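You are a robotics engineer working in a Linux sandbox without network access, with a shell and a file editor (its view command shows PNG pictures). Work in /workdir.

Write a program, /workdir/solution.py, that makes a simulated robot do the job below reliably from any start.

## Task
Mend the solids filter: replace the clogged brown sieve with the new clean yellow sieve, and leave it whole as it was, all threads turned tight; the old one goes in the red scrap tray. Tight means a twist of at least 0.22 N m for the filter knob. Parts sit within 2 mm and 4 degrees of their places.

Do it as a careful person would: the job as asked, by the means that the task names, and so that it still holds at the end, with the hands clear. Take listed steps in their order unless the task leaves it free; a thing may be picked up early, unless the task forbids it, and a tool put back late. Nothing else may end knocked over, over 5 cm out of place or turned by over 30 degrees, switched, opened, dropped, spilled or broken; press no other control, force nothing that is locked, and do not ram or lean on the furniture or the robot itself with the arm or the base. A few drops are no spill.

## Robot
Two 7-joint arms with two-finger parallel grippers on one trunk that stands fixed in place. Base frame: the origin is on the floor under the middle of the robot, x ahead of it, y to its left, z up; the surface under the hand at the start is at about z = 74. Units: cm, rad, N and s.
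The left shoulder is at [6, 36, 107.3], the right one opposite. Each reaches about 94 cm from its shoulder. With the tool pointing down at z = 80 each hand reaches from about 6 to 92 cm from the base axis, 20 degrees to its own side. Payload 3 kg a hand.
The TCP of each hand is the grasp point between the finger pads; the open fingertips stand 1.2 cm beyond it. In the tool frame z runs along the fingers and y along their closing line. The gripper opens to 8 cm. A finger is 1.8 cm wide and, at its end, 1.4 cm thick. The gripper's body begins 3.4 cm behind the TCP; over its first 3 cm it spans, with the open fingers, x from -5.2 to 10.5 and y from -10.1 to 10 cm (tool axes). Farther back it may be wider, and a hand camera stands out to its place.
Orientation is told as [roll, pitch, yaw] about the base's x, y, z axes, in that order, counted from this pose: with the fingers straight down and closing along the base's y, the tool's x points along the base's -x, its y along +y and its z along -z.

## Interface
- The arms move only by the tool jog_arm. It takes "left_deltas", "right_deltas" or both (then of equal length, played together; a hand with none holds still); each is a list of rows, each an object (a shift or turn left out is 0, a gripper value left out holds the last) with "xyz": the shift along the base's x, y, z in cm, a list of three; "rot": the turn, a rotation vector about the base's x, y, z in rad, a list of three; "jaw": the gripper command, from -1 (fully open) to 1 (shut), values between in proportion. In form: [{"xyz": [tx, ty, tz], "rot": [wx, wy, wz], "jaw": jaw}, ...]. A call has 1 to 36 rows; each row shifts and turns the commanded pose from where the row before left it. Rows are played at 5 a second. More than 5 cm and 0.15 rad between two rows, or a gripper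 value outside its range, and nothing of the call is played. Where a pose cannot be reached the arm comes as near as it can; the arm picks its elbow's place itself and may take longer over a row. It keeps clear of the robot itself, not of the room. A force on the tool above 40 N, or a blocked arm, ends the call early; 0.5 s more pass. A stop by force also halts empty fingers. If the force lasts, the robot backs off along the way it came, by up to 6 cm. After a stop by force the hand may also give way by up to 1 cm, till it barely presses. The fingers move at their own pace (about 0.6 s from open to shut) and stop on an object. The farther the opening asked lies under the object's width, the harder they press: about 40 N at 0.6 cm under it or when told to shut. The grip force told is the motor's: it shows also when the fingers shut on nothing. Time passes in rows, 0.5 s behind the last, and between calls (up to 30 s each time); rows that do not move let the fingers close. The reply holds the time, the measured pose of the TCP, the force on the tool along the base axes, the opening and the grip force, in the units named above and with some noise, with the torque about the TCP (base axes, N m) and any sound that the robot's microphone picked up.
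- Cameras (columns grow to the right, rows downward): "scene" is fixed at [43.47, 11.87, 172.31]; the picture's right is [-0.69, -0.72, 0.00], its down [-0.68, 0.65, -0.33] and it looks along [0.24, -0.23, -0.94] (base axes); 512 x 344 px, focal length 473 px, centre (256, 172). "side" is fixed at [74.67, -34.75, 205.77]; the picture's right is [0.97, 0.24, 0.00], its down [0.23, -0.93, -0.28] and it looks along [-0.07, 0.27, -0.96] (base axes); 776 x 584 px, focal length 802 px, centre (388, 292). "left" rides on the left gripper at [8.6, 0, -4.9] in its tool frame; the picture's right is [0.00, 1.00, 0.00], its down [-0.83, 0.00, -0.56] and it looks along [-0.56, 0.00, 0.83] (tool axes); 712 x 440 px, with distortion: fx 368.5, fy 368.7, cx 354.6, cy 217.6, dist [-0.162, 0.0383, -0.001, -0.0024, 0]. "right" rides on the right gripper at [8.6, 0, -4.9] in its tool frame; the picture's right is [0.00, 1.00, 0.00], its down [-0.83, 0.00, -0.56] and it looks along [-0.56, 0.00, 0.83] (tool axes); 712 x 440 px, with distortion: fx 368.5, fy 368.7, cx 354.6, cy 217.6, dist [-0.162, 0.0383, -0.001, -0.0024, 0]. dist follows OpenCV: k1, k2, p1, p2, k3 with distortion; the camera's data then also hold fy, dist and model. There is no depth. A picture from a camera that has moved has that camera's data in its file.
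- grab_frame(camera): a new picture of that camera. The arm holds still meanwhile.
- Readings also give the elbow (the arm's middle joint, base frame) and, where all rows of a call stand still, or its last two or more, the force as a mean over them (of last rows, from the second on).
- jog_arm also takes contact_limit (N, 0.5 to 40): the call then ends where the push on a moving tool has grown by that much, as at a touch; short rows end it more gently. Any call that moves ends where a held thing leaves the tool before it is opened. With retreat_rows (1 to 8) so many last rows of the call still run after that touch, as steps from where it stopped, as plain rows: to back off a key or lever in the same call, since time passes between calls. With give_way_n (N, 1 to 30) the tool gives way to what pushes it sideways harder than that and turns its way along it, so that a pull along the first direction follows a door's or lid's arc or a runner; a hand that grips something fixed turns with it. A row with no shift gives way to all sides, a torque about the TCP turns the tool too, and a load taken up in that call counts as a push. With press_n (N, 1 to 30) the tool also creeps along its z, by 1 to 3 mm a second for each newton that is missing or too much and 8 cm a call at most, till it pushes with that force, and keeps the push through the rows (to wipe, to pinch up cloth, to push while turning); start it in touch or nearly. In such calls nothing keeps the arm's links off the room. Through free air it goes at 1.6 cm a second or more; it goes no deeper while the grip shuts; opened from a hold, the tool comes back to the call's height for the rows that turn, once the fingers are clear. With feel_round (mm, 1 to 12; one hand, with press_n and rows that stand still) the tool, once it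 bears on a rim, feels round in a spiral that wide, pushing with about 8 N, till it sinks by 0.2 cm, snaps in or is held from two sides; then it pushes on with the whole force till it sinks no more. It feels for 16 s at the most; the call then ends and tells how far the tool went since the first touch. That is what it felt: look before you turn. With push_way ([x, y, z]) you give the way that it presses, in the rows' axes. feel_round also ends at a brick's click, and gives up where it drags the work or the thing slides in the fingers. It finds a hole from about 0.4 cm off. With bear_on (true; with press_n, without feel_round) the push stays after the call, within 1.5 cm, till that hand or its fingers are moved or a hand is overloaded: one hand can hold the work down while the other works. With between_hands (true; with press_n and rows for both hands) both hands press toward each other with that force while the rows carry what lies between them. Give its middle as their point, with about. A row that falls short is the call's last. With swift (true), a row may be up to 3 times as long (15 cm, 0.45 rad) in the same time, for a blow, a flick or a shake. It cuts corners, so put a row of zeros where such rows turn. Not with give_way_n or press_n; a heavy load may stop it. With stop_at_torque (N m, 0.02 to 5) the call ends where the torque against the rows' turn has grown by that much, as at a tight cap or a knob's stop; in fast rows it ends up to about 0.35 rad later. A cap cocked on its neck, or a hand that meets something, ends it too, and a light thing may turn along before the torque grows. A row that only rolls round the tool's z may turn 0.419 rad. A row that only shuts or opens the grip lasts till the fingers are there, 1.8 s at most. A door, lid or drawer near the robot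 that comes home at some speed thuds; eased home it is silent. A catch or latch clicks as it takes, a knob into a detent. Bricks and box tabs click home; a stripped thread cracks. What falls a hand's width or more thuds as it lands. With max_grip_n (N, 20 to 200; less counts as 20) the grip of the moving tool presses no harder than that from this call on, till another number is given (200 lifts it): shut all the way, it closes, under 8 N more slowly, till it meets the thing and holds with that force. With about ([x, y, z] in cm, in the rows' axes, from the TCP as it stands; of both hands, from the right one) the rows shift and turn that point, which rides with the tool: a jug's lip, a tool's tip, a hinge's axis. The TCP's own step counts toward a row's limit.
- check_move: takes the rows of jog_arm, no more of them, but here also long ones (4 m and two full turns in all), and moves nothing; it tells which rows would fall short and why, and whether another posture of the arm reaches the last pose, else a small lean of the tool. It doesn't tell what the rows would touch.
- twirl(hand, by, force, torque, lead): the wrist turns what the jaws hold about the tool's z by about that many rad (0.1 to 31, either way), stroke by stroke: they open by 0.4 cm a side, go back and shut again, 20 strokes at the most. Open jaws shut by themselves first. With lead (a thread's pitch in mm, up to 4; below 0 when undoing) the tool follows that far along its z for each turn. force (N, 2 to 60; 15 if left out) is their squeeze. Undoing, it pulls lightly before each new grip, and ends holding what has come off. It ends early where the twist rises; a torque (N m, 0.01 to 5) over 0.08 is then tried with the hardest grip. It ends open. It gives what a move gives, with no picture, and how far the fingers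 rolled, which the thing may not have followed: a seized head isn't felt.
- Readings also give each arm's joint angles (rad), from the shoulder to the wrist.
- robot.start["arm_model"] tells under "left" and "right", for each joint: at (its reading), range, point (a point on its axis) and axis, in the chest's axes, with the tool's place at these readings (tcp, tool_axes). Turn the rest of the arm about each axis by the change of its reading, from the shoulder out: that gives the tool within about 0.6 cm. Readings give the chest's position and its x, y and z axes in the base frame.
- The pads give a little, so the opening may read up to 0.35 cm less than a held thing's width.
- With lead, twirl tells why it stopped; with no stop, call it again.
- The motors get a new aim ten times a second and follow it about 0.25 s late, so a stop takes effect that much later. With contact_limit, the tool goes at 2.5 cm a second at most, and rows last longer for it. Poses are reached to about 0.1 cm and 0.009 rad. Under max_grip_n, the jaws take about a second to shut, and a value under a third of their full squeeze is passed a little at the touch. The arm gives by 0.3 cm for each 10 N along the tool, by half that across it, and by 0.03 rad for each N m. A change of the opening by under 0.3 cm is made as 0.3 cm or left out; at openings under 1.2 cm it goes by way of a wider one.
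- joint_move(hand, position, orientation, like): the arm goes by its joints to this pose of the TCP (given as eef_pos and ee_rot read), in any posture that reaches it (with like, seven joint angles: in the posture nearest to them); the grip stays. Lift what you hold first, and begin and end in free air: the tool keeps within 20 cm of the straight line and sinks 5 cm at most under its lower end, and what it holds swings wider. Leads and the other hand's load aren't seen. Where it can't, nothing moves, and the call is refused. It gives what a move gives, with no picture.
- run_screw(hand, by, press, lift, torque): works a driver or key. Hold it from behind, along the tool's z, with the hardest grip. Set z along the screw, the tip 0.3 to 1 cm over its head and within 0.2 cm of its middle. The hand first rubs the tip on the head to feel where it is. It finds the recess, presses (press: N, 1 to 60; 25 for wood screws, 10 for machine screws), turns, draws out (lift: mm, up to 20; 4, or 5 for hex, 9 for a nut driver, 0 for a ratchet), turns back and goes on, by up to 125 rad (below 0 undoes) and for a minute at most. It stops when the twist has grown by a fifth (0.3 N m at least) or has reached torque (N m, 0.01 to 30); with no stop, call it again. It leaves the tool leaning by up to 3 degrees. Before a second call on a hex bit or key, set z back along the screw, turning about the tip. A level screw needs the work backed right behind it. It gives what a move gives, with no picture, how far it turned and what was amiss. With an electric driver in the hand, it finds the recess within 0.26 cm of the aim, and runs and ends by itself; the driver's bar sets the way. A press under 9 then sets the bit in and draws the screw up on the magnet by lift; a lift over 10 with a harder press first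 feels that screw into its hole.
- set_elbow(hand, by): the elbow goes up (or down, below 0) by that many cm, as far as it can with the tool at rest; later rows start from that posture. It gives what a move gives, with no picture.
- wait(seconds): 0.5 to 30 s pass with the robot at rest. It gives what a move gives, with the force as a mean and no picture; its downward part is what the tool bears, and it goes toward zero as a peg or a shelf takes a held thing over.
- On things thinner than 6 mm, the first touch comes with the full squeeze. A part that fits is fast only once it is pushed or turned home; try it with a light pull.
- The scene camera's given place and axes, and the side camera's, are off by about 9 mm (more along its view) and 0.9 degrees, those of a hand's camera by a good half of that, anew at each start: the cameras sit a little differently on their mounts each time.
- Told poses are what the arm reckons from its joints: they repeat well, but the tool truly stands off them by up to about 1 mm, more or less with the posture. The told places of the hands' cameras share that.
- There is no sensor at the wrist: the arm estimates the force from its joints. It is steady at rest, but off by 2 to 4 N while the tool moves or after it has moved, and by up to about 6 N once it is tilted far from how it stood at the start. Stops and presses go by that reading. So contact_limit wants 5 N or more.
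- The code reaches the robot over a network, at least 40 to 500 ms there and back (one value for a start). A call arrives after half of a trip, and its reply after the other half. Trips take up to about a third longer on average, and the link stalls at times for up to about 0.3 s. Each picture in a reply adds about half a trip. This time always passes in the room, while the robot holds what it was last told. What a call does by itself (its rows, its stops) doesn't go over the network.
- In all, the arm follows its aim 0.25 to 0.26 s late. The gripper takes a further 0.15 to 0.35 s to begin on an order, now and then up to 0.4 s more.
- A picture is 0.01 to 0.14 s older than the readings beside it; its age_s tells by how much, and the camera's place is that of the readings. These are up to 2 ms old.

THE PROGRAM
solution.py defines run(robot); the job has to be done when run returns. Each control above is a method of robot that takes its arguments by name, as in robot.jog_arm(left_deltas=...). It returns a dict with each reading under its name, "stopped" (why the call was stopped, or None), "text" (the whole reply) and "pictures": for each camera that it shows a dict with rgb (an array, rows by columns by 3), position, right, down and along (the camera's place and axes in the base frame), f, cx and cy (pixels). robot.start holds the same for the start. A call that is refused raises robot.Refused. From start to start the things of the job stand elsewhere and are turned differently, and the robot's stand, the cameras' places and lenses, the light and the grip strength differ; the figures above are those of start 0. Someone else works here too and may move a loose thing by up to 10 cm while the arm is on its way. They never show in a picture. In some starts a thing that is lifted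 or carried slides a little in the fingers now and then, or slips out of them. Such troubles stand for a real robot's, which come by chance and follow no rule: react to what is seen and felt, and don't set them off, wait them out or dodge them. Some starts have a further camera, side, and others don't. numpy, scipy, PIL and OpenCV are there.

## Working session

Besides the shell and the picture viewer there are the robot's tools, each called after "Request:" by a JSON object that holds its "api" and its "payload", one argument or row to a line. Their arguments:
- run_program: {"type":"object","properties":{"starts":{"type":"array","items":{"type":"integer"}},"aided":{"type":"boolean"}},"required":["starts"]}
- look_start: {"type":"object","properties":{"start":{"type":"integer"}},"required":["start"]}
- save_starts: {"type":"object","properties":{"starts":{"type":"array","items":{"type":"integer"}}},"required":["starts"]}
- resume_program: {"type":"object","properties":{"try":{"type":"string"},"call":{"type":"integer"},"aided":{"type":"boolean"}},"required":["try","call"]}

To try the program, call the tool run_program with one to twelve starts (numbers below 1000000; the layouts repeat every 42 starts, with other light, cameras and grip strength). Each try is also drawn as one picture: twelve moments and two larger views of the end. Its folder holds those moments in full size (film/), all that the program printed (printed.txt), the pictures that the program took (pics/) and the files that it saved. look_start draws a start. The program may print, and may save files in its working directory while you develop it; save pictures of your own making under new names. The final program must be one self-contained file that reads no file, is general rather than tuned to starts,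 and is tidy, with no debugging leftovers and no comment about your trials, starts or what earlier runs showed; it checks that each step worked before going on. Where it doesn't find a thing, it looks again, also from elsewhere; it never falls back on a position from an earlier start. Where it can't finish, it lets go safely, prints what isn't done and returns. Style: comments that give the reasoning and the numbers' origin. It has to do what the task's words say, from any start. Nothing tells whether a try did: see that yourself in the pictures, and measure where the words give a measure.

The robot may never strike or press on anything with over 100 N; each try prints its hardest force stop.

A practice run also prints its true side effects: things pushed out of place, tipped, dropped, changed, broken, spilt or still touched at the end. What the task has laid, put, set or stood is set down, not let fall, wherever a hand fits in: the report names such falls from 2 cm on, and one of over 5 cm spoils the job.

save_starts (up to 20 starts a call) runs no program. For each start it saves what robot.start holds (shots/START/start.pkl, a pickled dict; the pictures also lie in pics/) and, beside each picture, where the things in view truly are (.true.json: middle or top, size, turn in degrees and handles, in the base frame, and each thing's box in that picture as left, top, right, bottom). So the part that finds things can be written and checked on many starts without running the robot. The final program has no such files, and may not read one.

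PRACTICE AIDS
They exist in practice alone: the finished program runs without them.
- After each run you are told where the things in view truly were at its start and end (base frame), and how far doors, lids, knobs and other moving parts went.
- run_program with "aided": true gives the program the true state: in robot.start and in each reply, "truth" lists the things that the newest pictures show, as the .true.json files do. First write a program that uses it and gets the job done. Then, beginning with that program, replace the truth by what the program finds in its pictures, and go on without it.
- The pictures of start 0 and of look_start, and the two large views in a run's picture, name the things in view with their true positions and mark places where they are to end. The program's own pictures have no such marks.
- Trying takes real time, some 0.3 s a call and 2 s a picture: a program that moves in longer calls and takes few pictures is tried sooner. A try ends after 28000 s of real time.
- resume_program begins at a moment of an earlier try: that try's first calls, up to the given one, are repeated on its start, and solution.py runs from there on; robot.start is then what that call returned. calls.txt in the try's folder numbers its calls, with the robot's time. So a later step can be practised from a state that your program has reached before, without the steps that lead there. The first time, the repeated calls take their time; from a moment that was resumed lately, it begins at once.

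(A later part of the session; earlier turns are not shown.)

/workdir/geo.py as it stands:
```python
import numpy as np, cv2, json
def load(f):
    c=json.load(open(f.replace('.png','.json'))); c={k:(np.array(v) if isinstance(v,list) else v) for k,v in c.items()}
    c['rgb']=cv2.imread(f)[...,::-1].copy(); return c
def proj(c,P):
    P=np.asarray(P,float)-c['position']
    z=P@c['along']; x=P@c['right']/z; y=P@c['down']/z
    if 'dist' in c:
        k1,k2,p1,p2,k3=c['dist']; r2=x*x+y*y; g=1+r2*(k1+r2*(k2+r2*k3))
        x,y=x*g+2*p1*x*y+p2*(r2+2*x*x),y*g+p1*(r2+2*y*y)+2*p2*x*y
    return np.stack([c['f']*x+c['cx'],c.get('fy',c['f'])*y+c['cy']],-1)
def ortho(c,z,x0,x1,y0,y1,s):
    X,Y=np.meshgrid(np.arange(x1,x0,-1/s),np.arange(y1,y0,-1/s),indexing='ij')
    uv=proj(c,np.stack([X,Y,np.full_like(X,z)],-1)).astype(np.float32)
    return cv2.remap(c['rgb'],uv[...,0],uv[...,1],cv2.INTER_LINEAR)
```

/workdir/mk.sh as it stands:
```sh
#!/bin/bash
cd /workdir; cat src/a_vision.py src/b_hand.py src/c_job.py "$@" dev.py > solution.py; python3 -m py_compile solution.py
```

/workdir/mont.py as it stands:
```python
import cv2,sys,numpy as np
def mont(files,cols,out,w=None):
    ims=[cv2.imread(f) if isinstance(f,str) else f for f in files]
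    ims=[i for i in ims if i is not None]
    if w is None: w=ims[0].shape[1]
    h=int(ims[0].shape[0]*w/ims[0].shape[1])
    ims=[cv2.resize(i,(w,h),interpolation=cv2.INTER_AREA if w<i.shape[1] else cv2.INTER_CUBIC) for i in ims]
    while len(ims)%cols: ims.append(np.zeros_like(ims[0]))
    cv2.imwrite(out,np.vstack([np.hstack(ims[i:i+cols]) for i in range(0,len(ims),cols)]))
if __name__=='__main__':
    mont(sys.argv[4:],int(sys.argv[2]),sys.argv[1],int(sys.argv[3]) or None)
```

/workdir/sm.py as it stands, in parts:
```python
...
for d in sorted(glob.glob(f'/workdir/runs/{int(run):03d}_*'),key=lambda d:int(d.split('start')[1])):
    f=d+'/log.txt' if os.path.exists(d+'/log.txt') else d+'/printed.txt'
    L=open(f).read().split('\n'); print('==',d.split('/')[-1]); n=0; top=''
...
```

```bash
cd /workdir && cat dev.py rv.py sm.py; ls runs | tail -30; grep "LAND\|VIEW\|Setback" runs/025_*/log.txt | sed 's/runs\/025_//; s/\/log.txt//' | cut -c1-190
```

```text
# ======== development logging (not part of the final program) ========
import pickle, time, functools
np.set_printoptions(precision=3, suppress=True, linewidth=200)
_H = {}
def _fmt(v):
    if isinstance(v, Pose): return f'<{v.p.round(2)} y{v.yaw:.3f} t{min(v.tilt, math.pi - v.tilt):.3f}>'
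    if isinstance(v, Fit): return f'{_fmt(v.pose)} s{v.support:.2f}'
    if isinstance(v, (Part, Shape, Hand)): return v.name
    if isinstance(v, View): return f'view{getattr(v, "n", "")}'
    if isinstance(v, float): return f'{v:.2f}'
    if isinstance(v, np.ndarray): return str(v.round(2))
    if isinstance(v, Job): return ''
    if isinstance(v, (list, tuple)): return '[' + ','.join(_fmt(x) for x in v) + ']'
    return str(v)[:150]
_depth = [0]; _clock = [0, 0]
import builtins
def _log(*a):
    with open('log.txt', 'a') as f: builtins.print(f'{_clock[0]:6.1f} #{_clock[1]:<4d}' + ' ' * _depth[0], *a, file=f)
def print(*a):
    _log(*a); builtins.print(f'#{_clock[1]}', *[str(x)[:110] for x in a])
def _trace(owner, name, enter=True, extra=None):
    f = getattr(owner, name, None) if owner else globals().get(name)
    if f is None: return
    @functools.wraps(f)
    def g(*a, **k):
        if enter: _log('>', name, *map(_fmt, a[1:] if owner else a))
        _depth[0] += 1
        try: r = f(*a, **k)
        finally: _depth[0] -= 1
        if not enter: _log(name, *map(_fmt, a[1:] if owner else a), '->', _fmt(r), extra(*a) if extra else '')
        return r
    if owner: setattr(owner, name, g)
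    else: globals()[name] = g
def _state(h, *a):
    r = h.reading; n = h.name
    return f"| at {r[n + '_eef_pos']} {r[n + '_ee_rot']} F{r[n + '_ft_force']} T{r[n + '_wrist_torque']} w{r[n + '_grip_width']}"
for _n in 'survey calibrate sight_filter locate take_loose take_off_rod draw_off park scrap thread_on fit_on unscrew tighten retire find_again back_off leave'.split(): _trace(Job, _n)
_say = print
for _n in 'seated close_on stand_down comes_free find_in'.split(): _trace(Job, _n, False)
for _n in 'line_up feel_to shut press'.split(): _trace(Hand, _n, False, _state)
for _n in 'search is_bare'.split(): _trace(None, _n, False)
_trace(Job, 'see_past_load', False, lambda j: (lambda h: f'grasp {h.load.grasp.p.round(3)} part {_fmt(h.pose @ h.load.grasp)} up {(h.pose @ h.load.grasp).R[:2, 2]} s{_last[-3:]}')(j.hand))
_last = [0]; _fit = fit
def fit(*a, **k):
    r = _fit(*a, **k); _last.append(round(float(r.support), 2))
    if len(a[0]) > 1: _log('calib', _fmt(r), len(a[0]), a[0][0].mount.p)
    return r
_reaches = Hand.reaches
def _r2(h, *a):
    r = _reaches(h, *a)
    if not r: _log('unreachable', h.name, _fmt(a[0]), heading_of(a[0].R), _txt[0][:200])
    return r
Hand.reaches = _r2
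_look = Hand.look; _txt = ['']
def _l2(h):
    v = _look(h); v.n = _clock[1]
    with open('views.pkl', 'ab') as f: pickle.dump((v.n, h.name, v.tool.p, v.tool.R, v.opening, v.mount.p, v.mount.R, h.load and (h.load.part.name, h.load.grasp.p, h.load.grasp.R)), f)
    return v
Hand.look = _l2
class _Spy:
    def __init__(s, robot): s._r = robot; s.start = robot.start; s.Refused = robot.Refused; s._seen = {}
    def __getattr__(s, name):
        f = getattr(s._r, name)
        def g(**k):
            _clock[1] += 1
            try: r = f(**k)
            except s.Refused as e: _log('!! refused', name, str(e)[:80], k.get('position')); raise
            _clock[0] = r.get('clock', _clock[0]); _txt[0] = r['text']
            known = ('clock', 'left_', 'right_', 'chest', 'left joints', 'right joints')
            if name not in ('check_move', 'grab_frame'):
                odd = [l for l in r['text'].split('\n') if not l.startswith(known) and 'changed by as much as was asked' not in l and not l.startswith(('hardest press', 'stops so far'))]
                if odd: _log('!!', name, odd)
            if name in ('jog_arm', 'twirl', 'joint_move', 'set_elbow'):
                for h in ('left', 'right'):
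                    q, e = r[h + '_joint angles'], r[h + '_elbow']
                    if (q[5] < .25 or abs(q[4]) > 1.7 or abs(e[1]) > 43 or abs(q[2]) > .8) and s._seen.get(h) != round(q[4], 1): _log('POSTURE', h, q, e, r[h + '_eef_pos'])
                    s._seen[h] = round(q[4], 1)
            if name == 'grab_frame':
                for t in r.get('truth', []):
                    now = (t.get('centre'), t.get('yaw'), t.get('tilt'))
                    if s._seen.get(t['name']) != now and now[0] and t['name'] not in ('leaflet', 'work board'): _log('   TRUE', t['name'], *now)
                    s._seen[t['name']] = now
            return r
        return g
_run = run
def run(robot):
    t0 = time.time(); _run(_Spy(robot)); print('real s', round(time.time() - t0), 'sim s', _clock[0])
import sys,glob,pickle,re,os
exec(''.join(open(f'/workdir/src/{n}.py').read() for n in ('a_vision','b_hand','c_job')))
from geo import load
from mont import mont
np.set_printoptions(precision=3,suppress=True,linewidth=200)
def rdir(r):
    a, _, b = str(r).partition('/'); return glob.glob(f'/workdir/runs/{int(a):03d}_start{b or "*"}')[0]
def index(r):
    d=rdir(r); L=[]; f=open(d+'/views.pkl','rb')
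    while True:
        try: L.append(pickle.load(f))
        except EOFError: break
    fs=sorted([x for x in glob.glob(d+'/pics/*.png') if re.search(r'\d_(left|right).png',x) and not os.path.basename(x).startswith('000')],key=lambda x:int(os.path.basename(x).split('_')[0]))[-len(L):]
    return {l[0]:(l,x) for l,x in zip(L,fs)}
def getview(r,n):
    l,f=index(r)[n]; v=View(load(f),Pose(l[2],l[3]),l[4],Pose(l[5],l[6])); v.load=l[7]; v.file=f; return v
def overlay(v,shape,pose,size=640):
    m=match_edges(v,shape,pose,2); uv=v.project(m.points); e=((uv-m.pixel)*m.normal).sum(1)
    lo=uv.min(0)-15; hi=uv.max(0)+15; c=(lo+hi)/2; k=size/max(hi-lo)
    im=cv2.warpAffine((255*(np.asarray(v.lens['rgb'])[...,::-1]/255.)**.7).astype('uint8'),np.array([[k,0,size/2-k*c[0]],[0,k,size/2-k*c[1]]]),(size,size),flags=cv2.INTER_CUBIC)
    for q,ee,w in zip((uv-c)*k+size/2,e,m.weight): cv2.circle(im,(int(q[0]*16),int(q[1]*16)),24,(0,255,0) if w>.1 and abs(ee)<1 else (0,0,255),-1,cv2.LINE_AA,4)
    return im
if __name__=='__main__':
    ims=[]
    for a in sys.argv[1:]:
        if ':' in a: r,a=a.split(':')
        im=cv2.imread(index(r)[int(a)][1]); cv2.putText(im,f'{r}:{a}',(5,20),0,.7,(255,0,255),2); ims.append(im)
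    mont(ims,min(3,len(ims)),'/workdir/v/a.png',660)
import sys,glob,re,os
run=sys.argv[1]; N=int(sys.argv[2]) if len(sys.argv)>2 else 6
for d in sorted(glob.glob(f'/workdir/runs/{int(run):03d}_*'),key=lambda d:int(d.split('start')[1])):
    f=d+'/log.txt' if os.path.exists(d+'/log.txt') else d+'/printed.txt'
    L=open(f).read().split('\n'); print('==',d.split('/')[-1]); n=0; top=''
    for i,l in enumerate(L):
        m=re.match(r'\s*[\d.]+ #\d+\s{1,4}> (\w+.*)',l)
        if m and len(l)-len(l[12:].lstrip())<=13: top=m.group(1)
        l2=re.sub(r"'hardest press[^']*',? ?|'stops so far[^']*',? ?|; the commanded pose is now the measured one|'the held[^']*'",'',l)
        if 'Setback' in l or 'Error' in l or ('!!' in l and not re.search(r'\[\]|twirl|first touch',l2)):
            n+=1
            if n<=N: print('  ',f'[{top[:24]}]',re.sub(r'\s+',' ',l2)[:170])
019_start5
019_start6
020_start1
021_start1
022_start1
023_start1
023_start101
023_start105
023_start109
023_start113
023_start14
023_start2
023_start22
023_start3
023_start37
023_start4
023_start6
024_start1
025_start1
025_start101
025_start109
025_start113
025_start12
025_start13
025_start14
025_start2
025_start3
025_start6
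025_start7
025_start9
start1: 171.9 #106  LAND knob d 8.7 way 1 -> [-8.   1.9  0.8] r 8.2 tilt 0 [75.0, 76.6] [55.1, 0.4, 75.8] -62.0
start1: 175.9 #111  Setback the hand has no room for the knob at [55.1  0.4 75. ]
start1: 202.3 #132  LAND lid d 1.0 way 1 -> [ 0.7  0.1 12.1] r 0.7 tilt 54 [81.1, 93.1] [63.8, -1.4, 87.1] -89.0
start1: 206.6 #137  VIEW 137
start1: 212.1 #142  VIEW 142
start1: 216.7 #147  VIEW 147
start1: 226.3 #154  Setback the right hand was stopped on its way: stopped in row 3 (right hand): the force on the tool passed its limit at 49 N (the readings are from after the stop); the c
start1: 235.0 #161  Setback the right hand was stopped on its way: stopped in row 2 (right hand): the force on the tool passed its limit at 40 N (the readings are from after the stop); the c
start1: 243.7 #168  Setback the right hand was stopped on its way: stopped in row 3 (right hand): the force on the tool passed its limit at 45 N (the readings are from after the stop); the c
start1: 252.7 #175  Setback the right hand was stopped on its way: stopped in row 3 (right hand): the force on the tool passed its limit at 47 N (the readings are from after the stop); the c
start1: 261.7 #181  Setback the brown sieve does not show on the rod
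start1: 266.5 #186  Setback the brown sieve does not show on the rod
start1: 271.1 #191  Setback the brown sieve does not show on the rod
start1: 275.8 #196  Setback the brown sieve does not show on the rod
start1: 344.5 #255  LAND yellow sieve d 12.5 way -1 -> [-6.4 10.5  2.4] r 12.3 tilt 0 [75.0, 79.8] [56.7, 9.0, 77.4] 34.0
start1: 385.4 #282  LAND yellow sieve d 2.2 way 1 -> [-23.8  17.5   1.4] r 29.5 tilt 0 [74.0, 78.8] [39.3, 16.0, 76.4] -180.0
start101: 182.1 #109  LAND knob d 18.0 way -1 -> [-15.1  -2.7   0.9] r 15.4 tilt 90 [73.2, 78.5] [53.0, -14.3, 75.8] 77.0
start101: 188.2 #114  VIEW 114
start101: 195.2 #120  VIEW 120
start101: 201.2 #126  VIEW 126
start101: 231.9 #150  LAND lid d 8.4 way -1 -> [-9.1  5.5  2.4] r 10.7 tilt 9 [74.5, 80.0] [59.0, -6.2, 77.3] -78.0
start101: 236.4 #155  VIEW 155
start101: 243.4 #161  VIEW 161
start101: 249.5 #167  VIEW 167
start101: 280.2 #190  LAND baffle d 0.7 way 1 -> [11.9  0.7  1. ] r 12.0 tilt 0 [75.0, 76.8] [80.1, -11.0, 75.9] -78.0
start101: 286.1 #195  Setback the hand has no room for the baffle at [ 80.1 -11.2  74.9]
start101: 323.1 #219  LAND brown sieve d 9.0 way -1 -> [-9.7 -3.7  3.1] r 10.4 tilt 10 [74.9, 81.1] [58.4, -15.4, 78.0] -91.0
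start101: 326.7 #223  VIEW 223
start101: 333.6 #229  VIEW 229
start101: 339.7 #235  VIEW 235
start101: 416.4 #294  LAND yellow sieve d 15.0 way 1 -> [-5.1 13.8  2.4] r 14.8 tilt 0 [75.0, 79.8] [63.0, 2.3, 77.4] 119.0
start101: 453.9 #321  LAND yellow sieve d 13.1 way 1 -> [-4.6 13.7  3.5] r 14.5 tilt 18 [74.6, 82.3] [63.5, 2.2, 78.5] 102.0
start101: 458.6 #326  VIEW 326
start101: 465.6 #332  VIEW 332
start101: 471.7 #338  VIEW 338
start109: 145.1 #94   LAND knob d 13.3 way 1 -> [-13.8  -3.4   0.3] r 14.3 tilt 36 [73.1, 77.5] [64.2, 0.0, 75.3] -108.0
start109: 148.3 #99   VIEW 99
start109: 154.2 #105  VIEW 105
start109: 159.0 #111  VIEW 111
start109: 187.0 #134  LAND lid d 19.9 way -1 -> [-19.8   2.2   0.6] r 20.0 tilt 0 [74.0, 77.3] [58.2, 5.6, 75.6] -82.0
start109: 211.3 #159  LAND lid d 8.4 way -1 -> [-14.3  -3.4   1.5] r 14.7 tilt 171 [73.7, 79.2] [63.7, 0.0, 76.5] -63.0
start109: 214.5 #164  VIEW 164
start109: 220.2 #170  VIEW 170
start109: 225.2 #176  VIEW 176
start109: 252.7 #199  LAND baffle d 10.7 way -1 -> [-9.9  3.9  2.4] r 10.6 tilt 23 [74.8, 80.1] [68.1, 7.3, 77.4] -114.0
start109: 255.9 #204  VIEW 204
start109: 261.6 #210  VIEW 210
start109: 266.5 #216  VIEW 216
start109: 313.8 #257  LAND brown sieve d 15.1 way 1 -> [-12.9 -13.2   2.4] r 18.4 tilt 0 [75.0, 79.8] [65.2, -9.7, 77.4] -87.0
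start109: 347.4 #284  LAND brown sieve d 16.1 way -1 -> [ -8.7 -16.7   5.4] r 18.8 tilt 0 [78.0, 82.8] [69.4, -13.2, 80.4] -76.0
start109: 351.2 #289  VIEW 289
start109: 356.1 #294  VIEW 294
start109: 360.6 #299  VIEW 299
start109: 388.8 #325  LAND yellow sieve d 19.1 way 1 -> [-3.  19.4  2.4] r 19.6 tilt 0 [75.0, 79.8] [75.1, 22.9, 77.4] 157.0
start109: 419.5 #350  LAND yellow sieve d 1.3 way -1 -> [-8.2  9.   3. ] r 12.2 tilt 9 [74.9, 81.1] [69.9, 12.5, 78.0] 104.0
start109: 423.3 #355  VIEW 355
start109: 429.2 #361  VIEW 361
start109: 434.0 #367  VIEW 367
start113: 165.6 #103  LAND knob d 11.2 way 1 -> [-10.7   3.7   0.9] r 11.3 tilt 0 [75.0, 76.6] [62.4, -2.8, 75.8] -50.0
start113: 189.7 #126  LAND knob d 15.8 way 1 -> [-23.8   3.1  -0.1] r 24.0 tilt 0 [74.0, 75.6] [49.3, -3.4, 74.8] 92.0
start113: 216.0 #150  LAND knob d 13.8 way -1 -> [-7.6  1.5  1.2] r 7.7 tilt 15 [74.6, 77.6] [65.5, -5.0, 76.1] 53.0
start113: 220.1 #155  VIEW 155
start113: 226.2 #161  VIEW 161
start113: 231.6 #167  VIEW 167
start113: 257.5 #189  LAND lid d 6.4 way 1 -> [-15.4  12.5   1.1] r 19.8 tilt 161 [72.1, 79.9] [57.7, 6.0, 76.0] -175.0
start113: 261.2 #194  VIEW 194
start113: 267.4 #200  VIEW 200
start113: 272.6 #206  VIEW 206
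start113: 300.9 #229  LAND baffle d 16.8 way -1 -> [-17.5   3.   -0. ] r 17.7 tilt 0 [74.0, 75.8] [55.6, -3.5, 74.9] -90.0
start113: 326.1 #253  LAND baffle d 9.4 way 1 -> [-10.5  -4.8   1.9] r 11.5 tilt 13 [74.7, 78.9] [62.6, -11.3, 76.8] -120.0
start113: 329.9 #258  VIEW 258
start113: 335.9 #264  VIEW 264
start113: 341.2 #270  VIEW 270
start113: 372.1 #294  LAND brown sieve d 10.2 way 1 -> [ -8.3 -11.7   2.6] r 14.3 tilt 143 [72.5, 82.6] [64.8, -18.2, 77.5] 40.0
start113: 375.9 #299  VIEW 299
start113: 382.1 #305  VIEW 305
start113: 387.6 #311  VIEW 311
start113: 419.6 #338  LAND yellow sieve d 6.0 way -1 -> [-7.  11.5  2.5] r 13.4 tilt 180 [75.0, 79.8] [66.1, 5.0, 77.4] 1.0
start113: 423.5 #343  VIEW 343
start113: 429.6 #349  VIEW 349
start113: 435.2 #355  VIEW 355
start12: 200.5 #108  LAND knob d 16.1 way 1 -> [-16.6  -1.7  -0.2] r 16.7 tilt 0 [74.0, 75.6] [46.5, -8.2, 74.8] -113.0
start12: 232.1 #131  LAND knob d 17.6 way 1 -> [-18.4   8.5  -0.2] r 20.3 tilt 180 [74.0, 75.6] [44.7, 2.0, 74.8] -91.0
start12: 236.4 #135  VIEW 135
start12: 244.4 #141  VIEW 141
start12: 251.4 #147  VIEW 147
start12: 287.2 #172  LAND lid d 3.9 way -1 -> [-16.1  -3.5   0.6] r 16.5 tilt 180 [74.0, 77.3] [47.0, -10.0, 75.6] -83.0
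start12: 292.9 #177  VIEW 177
start12: 300.7 #183  VIEW 183
start12: 307.8 #189  VIEW 189
start12: 339.2 #210  LAND baffle d 1.1 way 1 -> [ 1.8 -0.7  6.8] r 1.9 tilt 90 [76.7, 86.8] [64.9, -7.2, 81.8] -110.0
start12: 345.0 #215  VIEW 215
start12: 351.9 #220  VIEW 220
start12: 357.6 #225  VIEW 225
start12: 369.4 #234  Setback the right hand was stopped on its way: stopped in row 1 (right hand): the force on the tool passed its limit at 44 N (the readings are from after the stop); the 
start12: 386.6 #245  Setback the right hand does not reach [62.9 -6.4 84.7]
start12: 428.3 #270  LAND brown sieve d 15.9 way -1 -> [ -9.1 -11.5   2.4] r 14.7 tilt 0 [75.0, 79.8] [54.0, -18.0, 77.4] -153.0
start12: 509.4 #330  LAND yellow sieve unseen
start13: 167.0 #109  LAND knob d 12.8 way -1 -> [-22.9   2.9  -0.2] r 23.1 tilt 0 [74.0, 75.6] [45.2, 1.4, 74.8] 162.0
start13: 192.2 #133  LAND knob d 14.2 way -1 -> [-11.   -0.    0.8] r 11.0 tilt 0 [75.0, 76.6] [57.1, -1.5, 75.8] 156.0
start13: 215.6 #156  LAND knob d 18.4 way 1 -> [-36.3  -8.4   0.8] r 37.3 tilt 90 [73.2, 78.5] [31.8, -9.9, 75.8] 17.0
start13: 220.0 #161  VIEW 161
start13: 226.0 #167  VIEW 167
start13: 230.9 #173  VIEW 173
start13: 257.3 #196  LAND lid d 0.6 way -1 -> [-3.3 -0.1 10.8] r 3.3 tilt 37 [81.3, 90.3] [64.9, -1.6, 85.8] -88.0
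start13: 259.9 #200  VIEW 200
start13: 265.0 #205  VIEW 205
start13: 269.4 #210  VIEW 210
start13: 281.1 #221  Setback the right hand was stopped on its way: stopped in row 3 (right hand): the force on the tool passed its limit at 40 N (the readings are from after the stop); the 
start13: 292.5 #232  Setback the right hand was stopped on its way: stopped in row 3 (right hand): the force on the tool passed its limit at 41 N (the readings are from after the stop); the 
start13: 304.1 #243  Setback the right hand was stopped on its way: stopped in row 3 (right hand): the force on the tool passed its limit at 43 N (the readings are from after the stop); the 
start13: 315.4 #254  Setback the right hand was stopped on its way: stopped in row 3 (right hand): the force on the tool passed its limit at 44 N (the readings are from after the stop); the 
start13: 324.4 #260  Setback the brown sieve does not show on the rod
start13: 328.9 #265  Setback the brown sieve does not show on the rod
start13: 333.4 #270  Setback the brown sieve does not show on the rod
start13: 338.0 #275  Setback the brown sieve does not show on the rod
start13: 407.0 #334  LAND yellow sieve d 6.3 way -1 -> [-10.5  26.4   2.3] r 28.4 tilt 0 [75.0, 79.8] [57.6, 24.9, 77.4] -123.0
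start13: 439.4 #360  LAND yellow sieve d 6.0 way -1 -> [-19.9  19.2   1.3] r 27.7 tilt 0 [74.0, 78.8] [48.2, 17.7, 76.4] 111.0
start14: 155.9 #93   LAND knob d 10.8 way -1 -> [-11.5  -5.5   0.7] r 12.7 tilt 0 [75.0, 76.6] [66.6, -7.0, 75.8] 132.0
start14: 180.6 #116  LAND knob d 14.7 way -1 -> [-16.9  -5.6   0.7] r 17.8 tilt 90 [73.2, 78.5] [61.2, -7.1, 75.8] 70.0
start14: 184.2 #121  VIEW 121
start14: 190.1 #127  VIEW 127
start14: 195.1 #133  VIEW 133
start14: 223.7 #156  LAND lid d 5.2 way 1 -> [-24.2   6.5   0.5] r 25.0 tilt 0 [74.0, 77.3] [53.9, 5.0, 75.6] 0.0
start14: 251.7 #181  LAND lid d 4.4 way 1 -> [-2.8 -1.5 10.6] r 3.2 tilt 35 [80.4, 91.0] [75.3, -3.0, 85.7] 1.0
start14: 255.5 #186  VIEW 186
start14: 260.6 #191  VIEW 191
start14: 264.8 #196  VIEW 196
start14: 276.8 #206  Setback the right hand was stopped on its way: stopped in row 2 (right hand): the force on the tool passed its limit at 46 N (the readings are from after the stop); the 
start14: 294.4 #217  Setback the right hand was stopped on its way: stopped in row 2 (right hand): the force on the tool passed its limit at 54 N (the readings are from after the stop); the 
start14: 310.9 #227  Setback the right hand was stopped on its way: stopped in row 3 (right hand): the force on the tool passed its limit at 40 N (the readings are from after the stop); the 
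start14: 327.4 #237  Setback the right hand was stopped on its way: stopped in row 3 (right hand): the force on the tool passed its limit at 40 N (the readings are from after the stop); the 
start14: 336.8 #243  Setback the brown sieve does not show on the rod
start14: 341.1 #248  Setback the brown sieve does not show on the rod
start14: 345.7 #253  Setback the brown sieve does not show on the rod
start14: 350.3 #258  Setback the brown sieve does not show on the rod
start14: 415.8 #312  LAND yellow sieve d 17.1 way 1 -> [-6.  14.9  2.4] r 16.0 tilt 0 [75.0, 79.8] [72.1, 13.3, 77.4] 142.0
start14: 455.7 #341  LAND yellow sieve d 8.8 way -1 -> [-31.2   5.6   1.4] r 31.7 tilt 0 [74.0, 78.8] [46.9, 4.0, 76.4] -19.0
start2: 123.6 #74   LAND knob d 14.8 way -1 -> [-12.7  -6.9   0.7] r 14.5 tilt 0 [75.0, 76.6] [65.4, -8.4, 75.8] -162.0
start2: 140.4 #90   Setback the right hand does not reach [80.5 -0.5 90.4]
start2: 142.9 #91   Setback the filter is no longer made out
start2: 142.9 #91   Setback the filter is no longer made out
start2: 142.9 #91   Setback the filter is no longer made out
start2: 142.9 #91   Setback the filter is no longer made out
start2: 142.9 #91   Setback the filter is no longer made out
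start2: 142.9 #91   Setback the filter is no longer made out
start2: 142.9 #91   Setback the filter is no longer made out
start2: 142.9 #91   Setback the filter is no longer made out
start2: 142.9 #91   Setback the filter is no longer made out
start2: 142.9 #91   Setback the filter is no longer made out
start2: 142.9 #91   Setback the filter is no longer made out
start2: 142.9 #91   Setback the filter is no longer made out
start2: 186.6 #129  LAND yellow sieve d 9.1 way 1 -> [-4.8 15.2  2.5] r 16.0 tilt 142 [72.6, 82.5] [73.3, 13.7, 77.5] -89.0
start2: 189.7 #134  VIEW 134
start2: 195.4 #140  VIEW 140
start2: 200.4 #146  VIEW 146
start3: 159.4 #104  LAND knob d 4.9 way 1 -> [-10.9  -1.4   0.8] r 11.0 tilt 180 [75.0, 76.6] [67.2, -12.9, 75.8] 165.0
start3: 163.0 #109  VIEW 109
start3: 169.0 #115  VIEW 115
start3: 174.2 #121  VIEW 121
start3: 190.3 #134  Setback the lid has slipped out of the fingers
start3: 196.9 #140  Setback the baffle does not show on the rod
start3: 200.5 #145  Setback the baffle does not show on the rod
start3: 204.0 #150  Setback the baffle does not show on the rod
start3: 207.5 #155  Setback the baffle does not show on the rod
start3: 214.6 #161  Setback the brown sieve does not show on the rod
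start3: 219.2 #166  Setback the brown sieve does not show on the rod
start3: 223.8 #171  Setback the brown sieve does not show on the rod
start3: 228.4 #176  Setback the brown sieve does not show on the rod
start3: 259.3 #202  LAND yellow sieve d 15.3 way 1 -> [-12.6   7.5   2.4] r 14.7 tilt 0 [75.0, 79.8] [65.5, -4.0, 77.4] -159.0
start3: 288.9 #227  LAND yellow sieve d 2.8 way 1 -> [-9.  19.7  2.5] r 21.7 tilt 143 [72.5, 82.5] [69.1, 8.2, 77.5] 122.0
start3: 294.3 #232  VIEW 232
start3: 300.4 #238  VIEW 238
start3: 305.7 #244  VIEW 244
start6: 165.2 #105  LAND knob d 15.2 way 1 -> [-11.6   6.6   0.8] r 13.3 tilt 0 [75.0, 76.6] [51.5, 10.0, 75.8] 67.0
start6: 192.8 #130  LAND knob d 12.8 way 1 -> [-12.9   1.8   0.8] r 13.0 tilt 0 [75.0, 76.6] [50.2, 5.2, 75.8] 112.0
start6: 219.0 #155  LAND knob d 15.0 way 1 -> [-10.1  -6.5   0.8] r 12.0 tilt 0 [75.0, 76.6] [53.0, -3.1, 75.8] 113.0
start6: 244.6 #179  LAND knob d 0.6 way -1 -> [-3.1 -0.2 10.9] r 3.1 tilt 23 [84.1, 87.6] [60.0, 3.2, 85.9] 99.0
start6: 247.2 #183  VIEW 183
start6: 252.5 #188  VIEW 188
start6: 256.9 #193  VIEW 193
start6: 262.6 #198  Setback the lid does not show on the rod
start6: 284.7 #218  LAND lid d 1.4 way 1 -> [-1.6 -0.1 11.8] r 1.6 tilt 33 [82.2, 91.4] [61.5, 3.3, 86.8] -87.0
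start6: 288.4 #223  VIEW 223
start6: 293.6 #228  VIEW 228
start6: 298.2 #233  VIEW 233
start6: 303.9 #238  Setback the baffle does not show on the rod
start6: 310.9 #245  Setback the left hand was stopped on its way: stopped in row 3 (left hand): the force on the tool passed its limit at 47 N (the readings are from after the stop); the com
start6: 316.4 #250  Setback the baffle does not show on the rod
start6: 320.1 #255  Setback the baffle does not show on the rod
start6: 358.2 #292  Setback the brown sieve does not show on the rod
start6: 362.9 #297  Setback the brown sieve does not show on the rod
start6: 367.3 #302  Setback the brown sieve does not show on the rod
start6: 371.9 #307  Setback the brown sieve does not show on the rod
start6: 406.9 #335  LAND yellow sieve d 8.8 way 1 -> [-12.5  18.7   2.3] r 22.5 tilt 126 [71.9, 82.6] [50.6, 22.1, 77.3] -91.0
start6: 411.6 #340  VIEW 340
start6: 418.6 #346  VIEW 346
start6: 424.0 #352  VIEW 352
start7: 164.7 #106  LAND knob d 0.5 way 1 -> [11.1 -2.6  0.8] r 11.4 tilt 180 [75.0, 76.6] [89.2, -9.1, 75.8] 147.0
start7: 172.2 #113  VIEW 113
start7: 200.9 #137  LAND lid d 9.1 way -1 -> [-10.3   0.8   2.1] r 10.3 tilt 10 [74.6, 79.7] [67.8, -5.7, 77.1] -91.0
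start7: 203.4 #141  VIEW 141
start7: 209.1 #147  VIEW 147
start7: 214.0 #153  VIEW 153
start7: 240.3 #176  LAND baffle d 1.9 way -1 -> [-10.7   8.8   2.1] r 13.8 tilt 18 [74.9, 79.3] [67.4, 2.3, 77.1] -79.0
start7: 243.5 #181  VIEW 181
start7: 249.2 #187  VIEW 187
start7: 254.4 #193  VIEW 193
start7: 284.3 #217  LAND brown sieve d 5.8 way -1 -> [ -2.1 -11.9   2.4] r 12.1 tilt 0 [75.0, 79.8] [76.0, -18.4, 77.4] -101.0
start7: 327.6 #242  LAND brown sieve d 13.8 way 1 -> [-14.9  -7.4   2.7] r 16.6 tilt 22 [73.5, 81.9] [63.2, -13.9, 77.7] -174.0
start7: 330.8 #247  VIEW 247
start7: 336.5 #253  VIEW 253
start7: 341.6 #259  VIEW 259
start7: 381.3 #297  LAND yellow sieve d 4.4 way 1 -> [-0.4  3.6 12.8] r 3.6 tilt 41 [82.3, 93.3] [77.7, -2.9, 87.8] 41.0
start7: 385.2 #302  VIEW 302
start7: 390.3 #307  VIEW 307
start7: 394.7 #312  VIEW 312
start9: 155.0 #105  LAND knob unseen
start9: 181.1 #128  LAND lid d 19.4 way -1 -> [-17.9  -9.7   1. ] r 20.3 tilt 4 [73.8, 78.0] [50.2, -6.3, 75.9] -90.0
start9: 184.4 #133  VIEW 133
start9: 190.1 #139  VIEW 139
start9: 195.1 #145  VIEW 145
start9: 223.4 #169  LAND baffle d 19.0 way -1 -> [-18.9   8.8  -0. ] r 20.9 tilt 0 [74.0, 75.8] [49.1, 12.2, 74.9] -90.0
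start9: 246.6 #192  LAND baffle d 2.5 way -1 -> [-9.6  1.   1.6] r 9.7 tilt 10 [74.6, 78.3] [58.4, 4.4, 76.5] -120.0
start9: 250.0 #197  VIEW 197
start9: 255.9 #203  VIEW 203
start9: 260.9 #209  VIEW 209
start9: 320.5 #263  LAND brown sieve d 1.6 way 1 -> [-1.1 -2.6 10.8] r 2.8 tilt 89 [80.3, 91.1] [67.0, 0.9, 85.7] -24.0
start9: 324.0 #268  VIEW 268
start9: 329.2 #273  VIEW 273
start9: 333.3 #278  VIEW 278
start9: 365.9 #305  LAND yellow sieve d 5.2 way -1 -> [-12.5  21.7   2.5] r 25.1 tilt 0 [75.0, 79.8] [55.6, 25.2, 77.4] 80.0
start9: 394.4 #330  LAND yellow sieve d 15.3 way -1 -> [-12.6  11.    2.5] r 16.7 tilt 0 [75.0, 79.8] [55.5, 14.5, 77.4] 53.0
```

```bash
cd /workdir && awk '$1>=123 && $1<=143' runs/025_start2/log.txt | cut -c1-260 | head -50
```

```text
 123.6 #73      TRUE blue baffle [78.1, -1.5, 83.1] -89.0 0
 123.6 #73      TRUE clear filter lid [78.1, -1.5, 84.5] -89.0 0
 123.6 #73      TRUE filter knob [65.4, -8.4, 75.8] -162.0 0
 123.6 #73      TRUE clogged brown sieve [78.1, -1.5, 79.8] -89.0 0
 123.6 #73      TRUE solids filter bowl [78.1, -1.5, 81.2] -89.0 0
 123.6 #74   LAND knob d 14.8 way -1 -> [-12.7  -6.9   0.7] r 14.5 tilt 0 [75.0, 76.6] [65.4, -8.4, 75.8] -162.0
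 123.6 #74   > take_loose knob
 123.6 #74    > locate knob 0.00
 126.9 #79      search view79 knob [65.4  -8.4  74.06] 12.80 0.40 -> <[65.45 -8.44 74.9 ] y0.053 t0.000> s0.94 
 126.9 #79     find_in view79 knob [65.4 -8.4 75. ] 12.80 -> <[65.38 -8.45 75.06] y0.055 t0.000> 
 129.9 #83     search view83 knob [65.38 -8.45 74.06] 1.50 0.40 -> <[65.51 -8.46 74.95] y0.054 t0.000> s0.89 
 129.9 #83    find_in view83 knob [65.38 -8.45 75.06] 1.50 -> <[65.42 -8.46 75.04] y0.057 t0.000> 
 130.9 #84     line_up <[65.42 -8.46 79.85] y0.000 t0.000> 0.07 -> None | at [65.41, -8.43, 79.85] [0.004, -0.002, 0.004] F[-0.5, 0.2, 0.0] T[0.06, -0.24, 0.25] w6.09
 133.9 #85     feel_to 76.34 0.30 7 -> False | at [65.46, -8.44, 76.36] [0.004, -0.002, 0.004] F[-0.4, 0.8, 1.0] T[-0.16, -0.04, 0.2] w6.09
 135.5 #86     shut -> None | at [65.42, -8.44, 76.35] [-0.002, 0.005, -0.005] F[-0.1, 0.8, 0.2] T[-0.06, -0.15, 0.14] w3.74
 135.5 #86    close_on knob <[65.42 -8.46 75.04] y0.057 t0.000> <[65.42 -8.46 76.34] y0.000 t0.000> -> None 
 139.6 #89   !! jog_arm ['right hand out of reach, approached as far as the arm can: row 4 (row 4: the arm is stretched; short by 2.0 cm and 0.0 rad)']
 140.4 #90   !! jog_arm ['right hand out of reach, approached as far as the arm can: row 1 (row 1: the arm is stretched; short by 1.9 cm and 0.0 rad)']
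 140.4 #90   Setback the right hand does not reach [80.5 -0.5 90.4]
 140.4 #90   > back_off
 142.9 #91     !! jog_arm ['right hand out of reach, approached as far as the arm can: row 9 (row 9: the arm is stretched; short by 0.5 cm and 0.0 rad)']
 142.9 #91    feel_to 94.36 0.50 20 -> False | at [78.64, -1.46, 93.92] [0.001, -0.003, 0.004] F[-0.2, 0.5, 0.3] T[-0.09, -0.08, 0.14] w3.74
 142.9 #91   > take_off_rod lid
 142.9 #91    > sight_filter 0.00
 142.9 #91   Setback the filter is no longer made out
 142.9 #91   > back_off
 142.9 #91   > take_off_rod lid
 142.9 #91    > sight_filter 0.00
 142.9 #91   Setback the filter is no longer made out
 142.9 #91   > back_off
 142.9 #91   > take_off_rod lid
 142.9 #91    > sight_filter 0.00
 142.9 #91   Setback the filter is no longer made out
 142.9 #91   > back_off
 142.9 #91   > take_off_rod lid
 142.9 #91    > sight_filter 0.00
 142.9 #91   Setback the filter is no longer made out
 142.9 #91   > back_off
 142.9 #91   > take_off_rod baffle
 142.9 #91    > sight_filter 0.00
 142.9 #91   Setback the filter is no longer made out
 142.9 #91   > back_off
 142.9 #91   > take_off_rod baffle
 142.9 #91    > sight_filter 0.00
 142.9 #91   Setback the filter is no longer made out
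 142.9 #91   > back_off
 142.9 #91   > take_off_rod baffle
 142.9 #91    > sight_filter 0.00
 142.9 #91   Setback the filter is no longer made out
 142.9 #91   > back_off
```

```bash
cd /workdir && python3 rv.py 25/12:141 183 225 25/109:105 170 210 25/113:200 305 349 25/14:127 191 25/7:307
```

```text
(no output)
```

View /workdir/v/a.png

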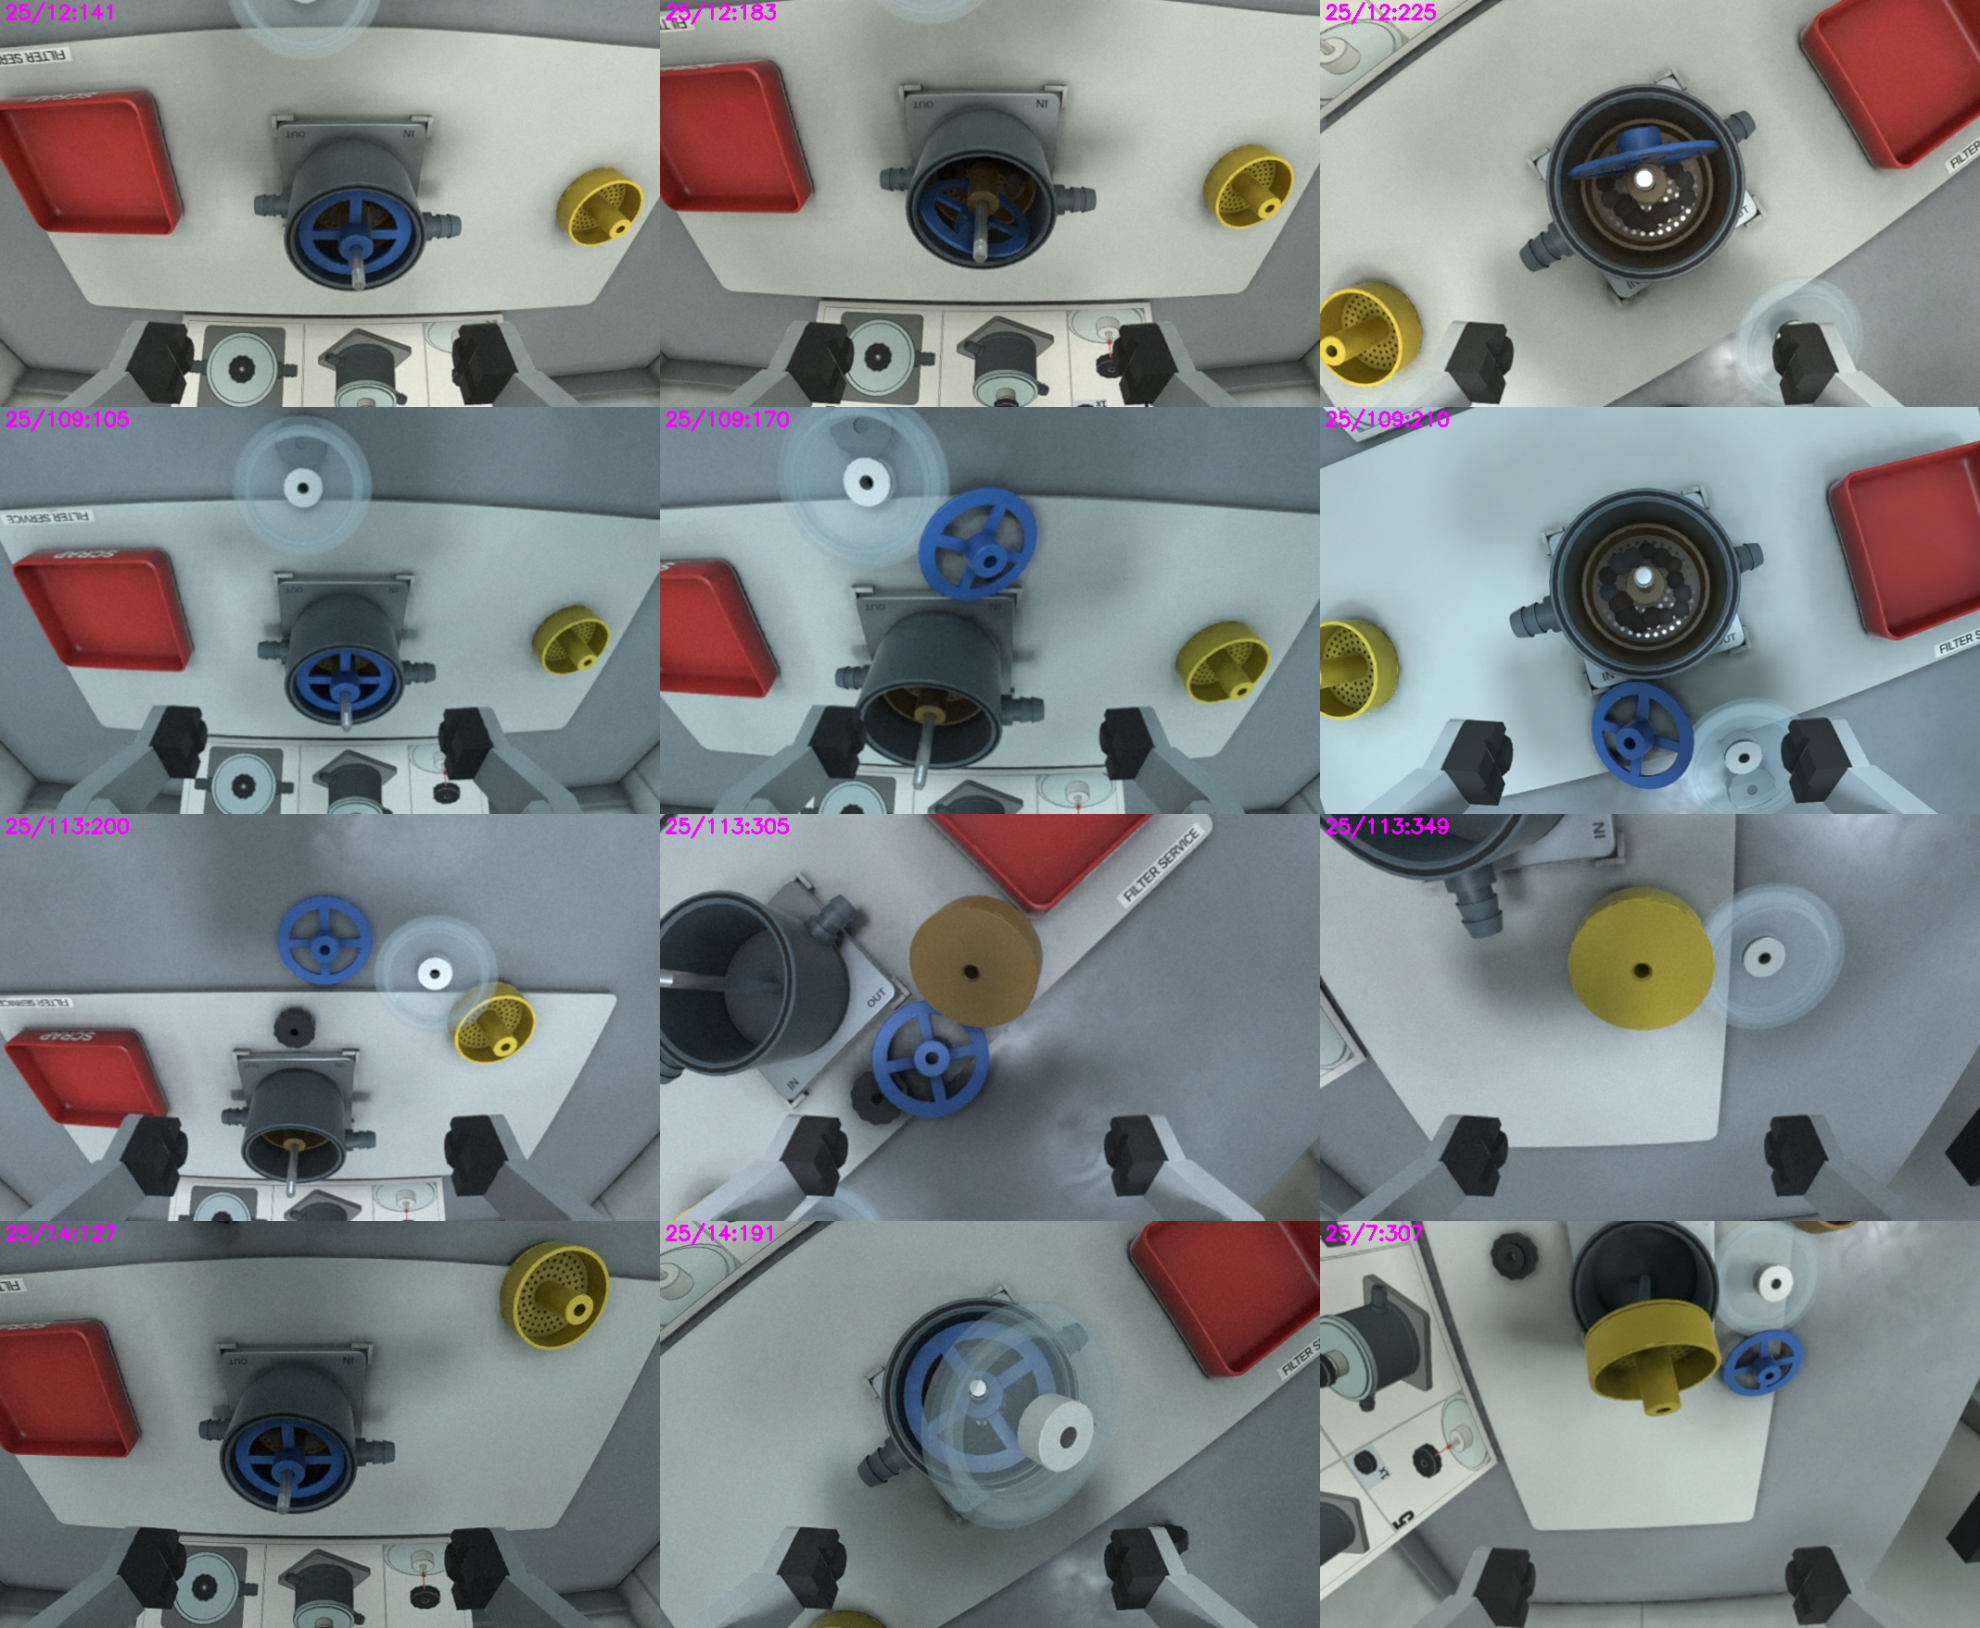

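```bash
cd /workdir && ./mk.sh && cp -r src src_v3 && cat geo.py mont.py ed.py && cat runs/025_start2/pics/010_right.json 2>/dev/null | head -c 900; ls runs/025_start2/pics | head -8
```

```text
import numpy as np, cv2, json
def load(f):
    c=json.load(open(f.replace('.png','.json'))); c={k:(np.array(v) if isinstance(v,list) else v) for k,v in c.items()}
    c['rgb']=cv2.imread(f)[...,::-1].copy(); return c
def proj(c,P):
    P=np.asarray(P,float)-c['position']
    z=P@c['along']; x=P@c['right']/z; y=P@c['down']/z
    if 'dist' in c:
        k1,k2,p1,p2,k3=c['dist']; r2=x*x+y*y; g=1+r2*(k1+r2*(k2+r2*k3))
        x,y=x*g+2*p1*x*y+p2*(r2+2*x*x),y*g+p1*(r2+2*y*y)+2*p2*x*y
    return np.stack([c['f']*x+c['cx'],c.get('fy',c['f'])*y+c['cy']],-1)
def ortho(c,z,x0,x1,y0,y1,s):
    X,Y=np.meshgrid(np.arange(x1,x0,-1/s),np.arange(y1,y0,-1/s),indexing='ij')
    uv=proj(c,np.stack([X,Y,np.full_like(X,z)],-1)).astype(np.float32)
    return cv2.remap(c['rgb'],uv[...,0],uv[...,1],cv2.INTER_LINEAR)
import cv2,sys,numpy as np
def mont(files,cols,out,w=None):
    ims=[cv2.imread(f) if isinstance(f,str) else f for f in files]
    ims=[i for i in ims if i is not None]
    if w is None: w=ims[0].shape[1]
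    h=int(ims[0].shape[0]*w/ims[0].shape[1])
    ims=[cv2.resize(i,(w,h),interpolation=cv2.INTER_AREA if w<i.shape[1] else cv2.INTER_CUBIC) for i in ims]
    while len(ims)%cols: ims.append(np.zeros_like(ims[0]))
    cv2.imwrite(out,np.vstack([np.hstack(ims[i:i+cols]) for i in range(0,len(ims),cols)]))
if __name__=='__main__':
    mont(sys.argv[4:],int(sys.argv[2]),sys.argv[1],int(sys.argv[3]) or None)
def sub(path, old, new):
    path='/workdir/src/'+{'a':'a_vision','b':'b_hand','c':'c_job'}[path]+'.py'
    t=open(path).read(); assert t.count(old)==1,(path,old,t.count(old)); open(path,'w').write(t.replace(old,new))
000_left.json
000_left.png
000_right.json
000_right.png
000_scene.json
000_scene.png
000_side.json
000_side.png
```

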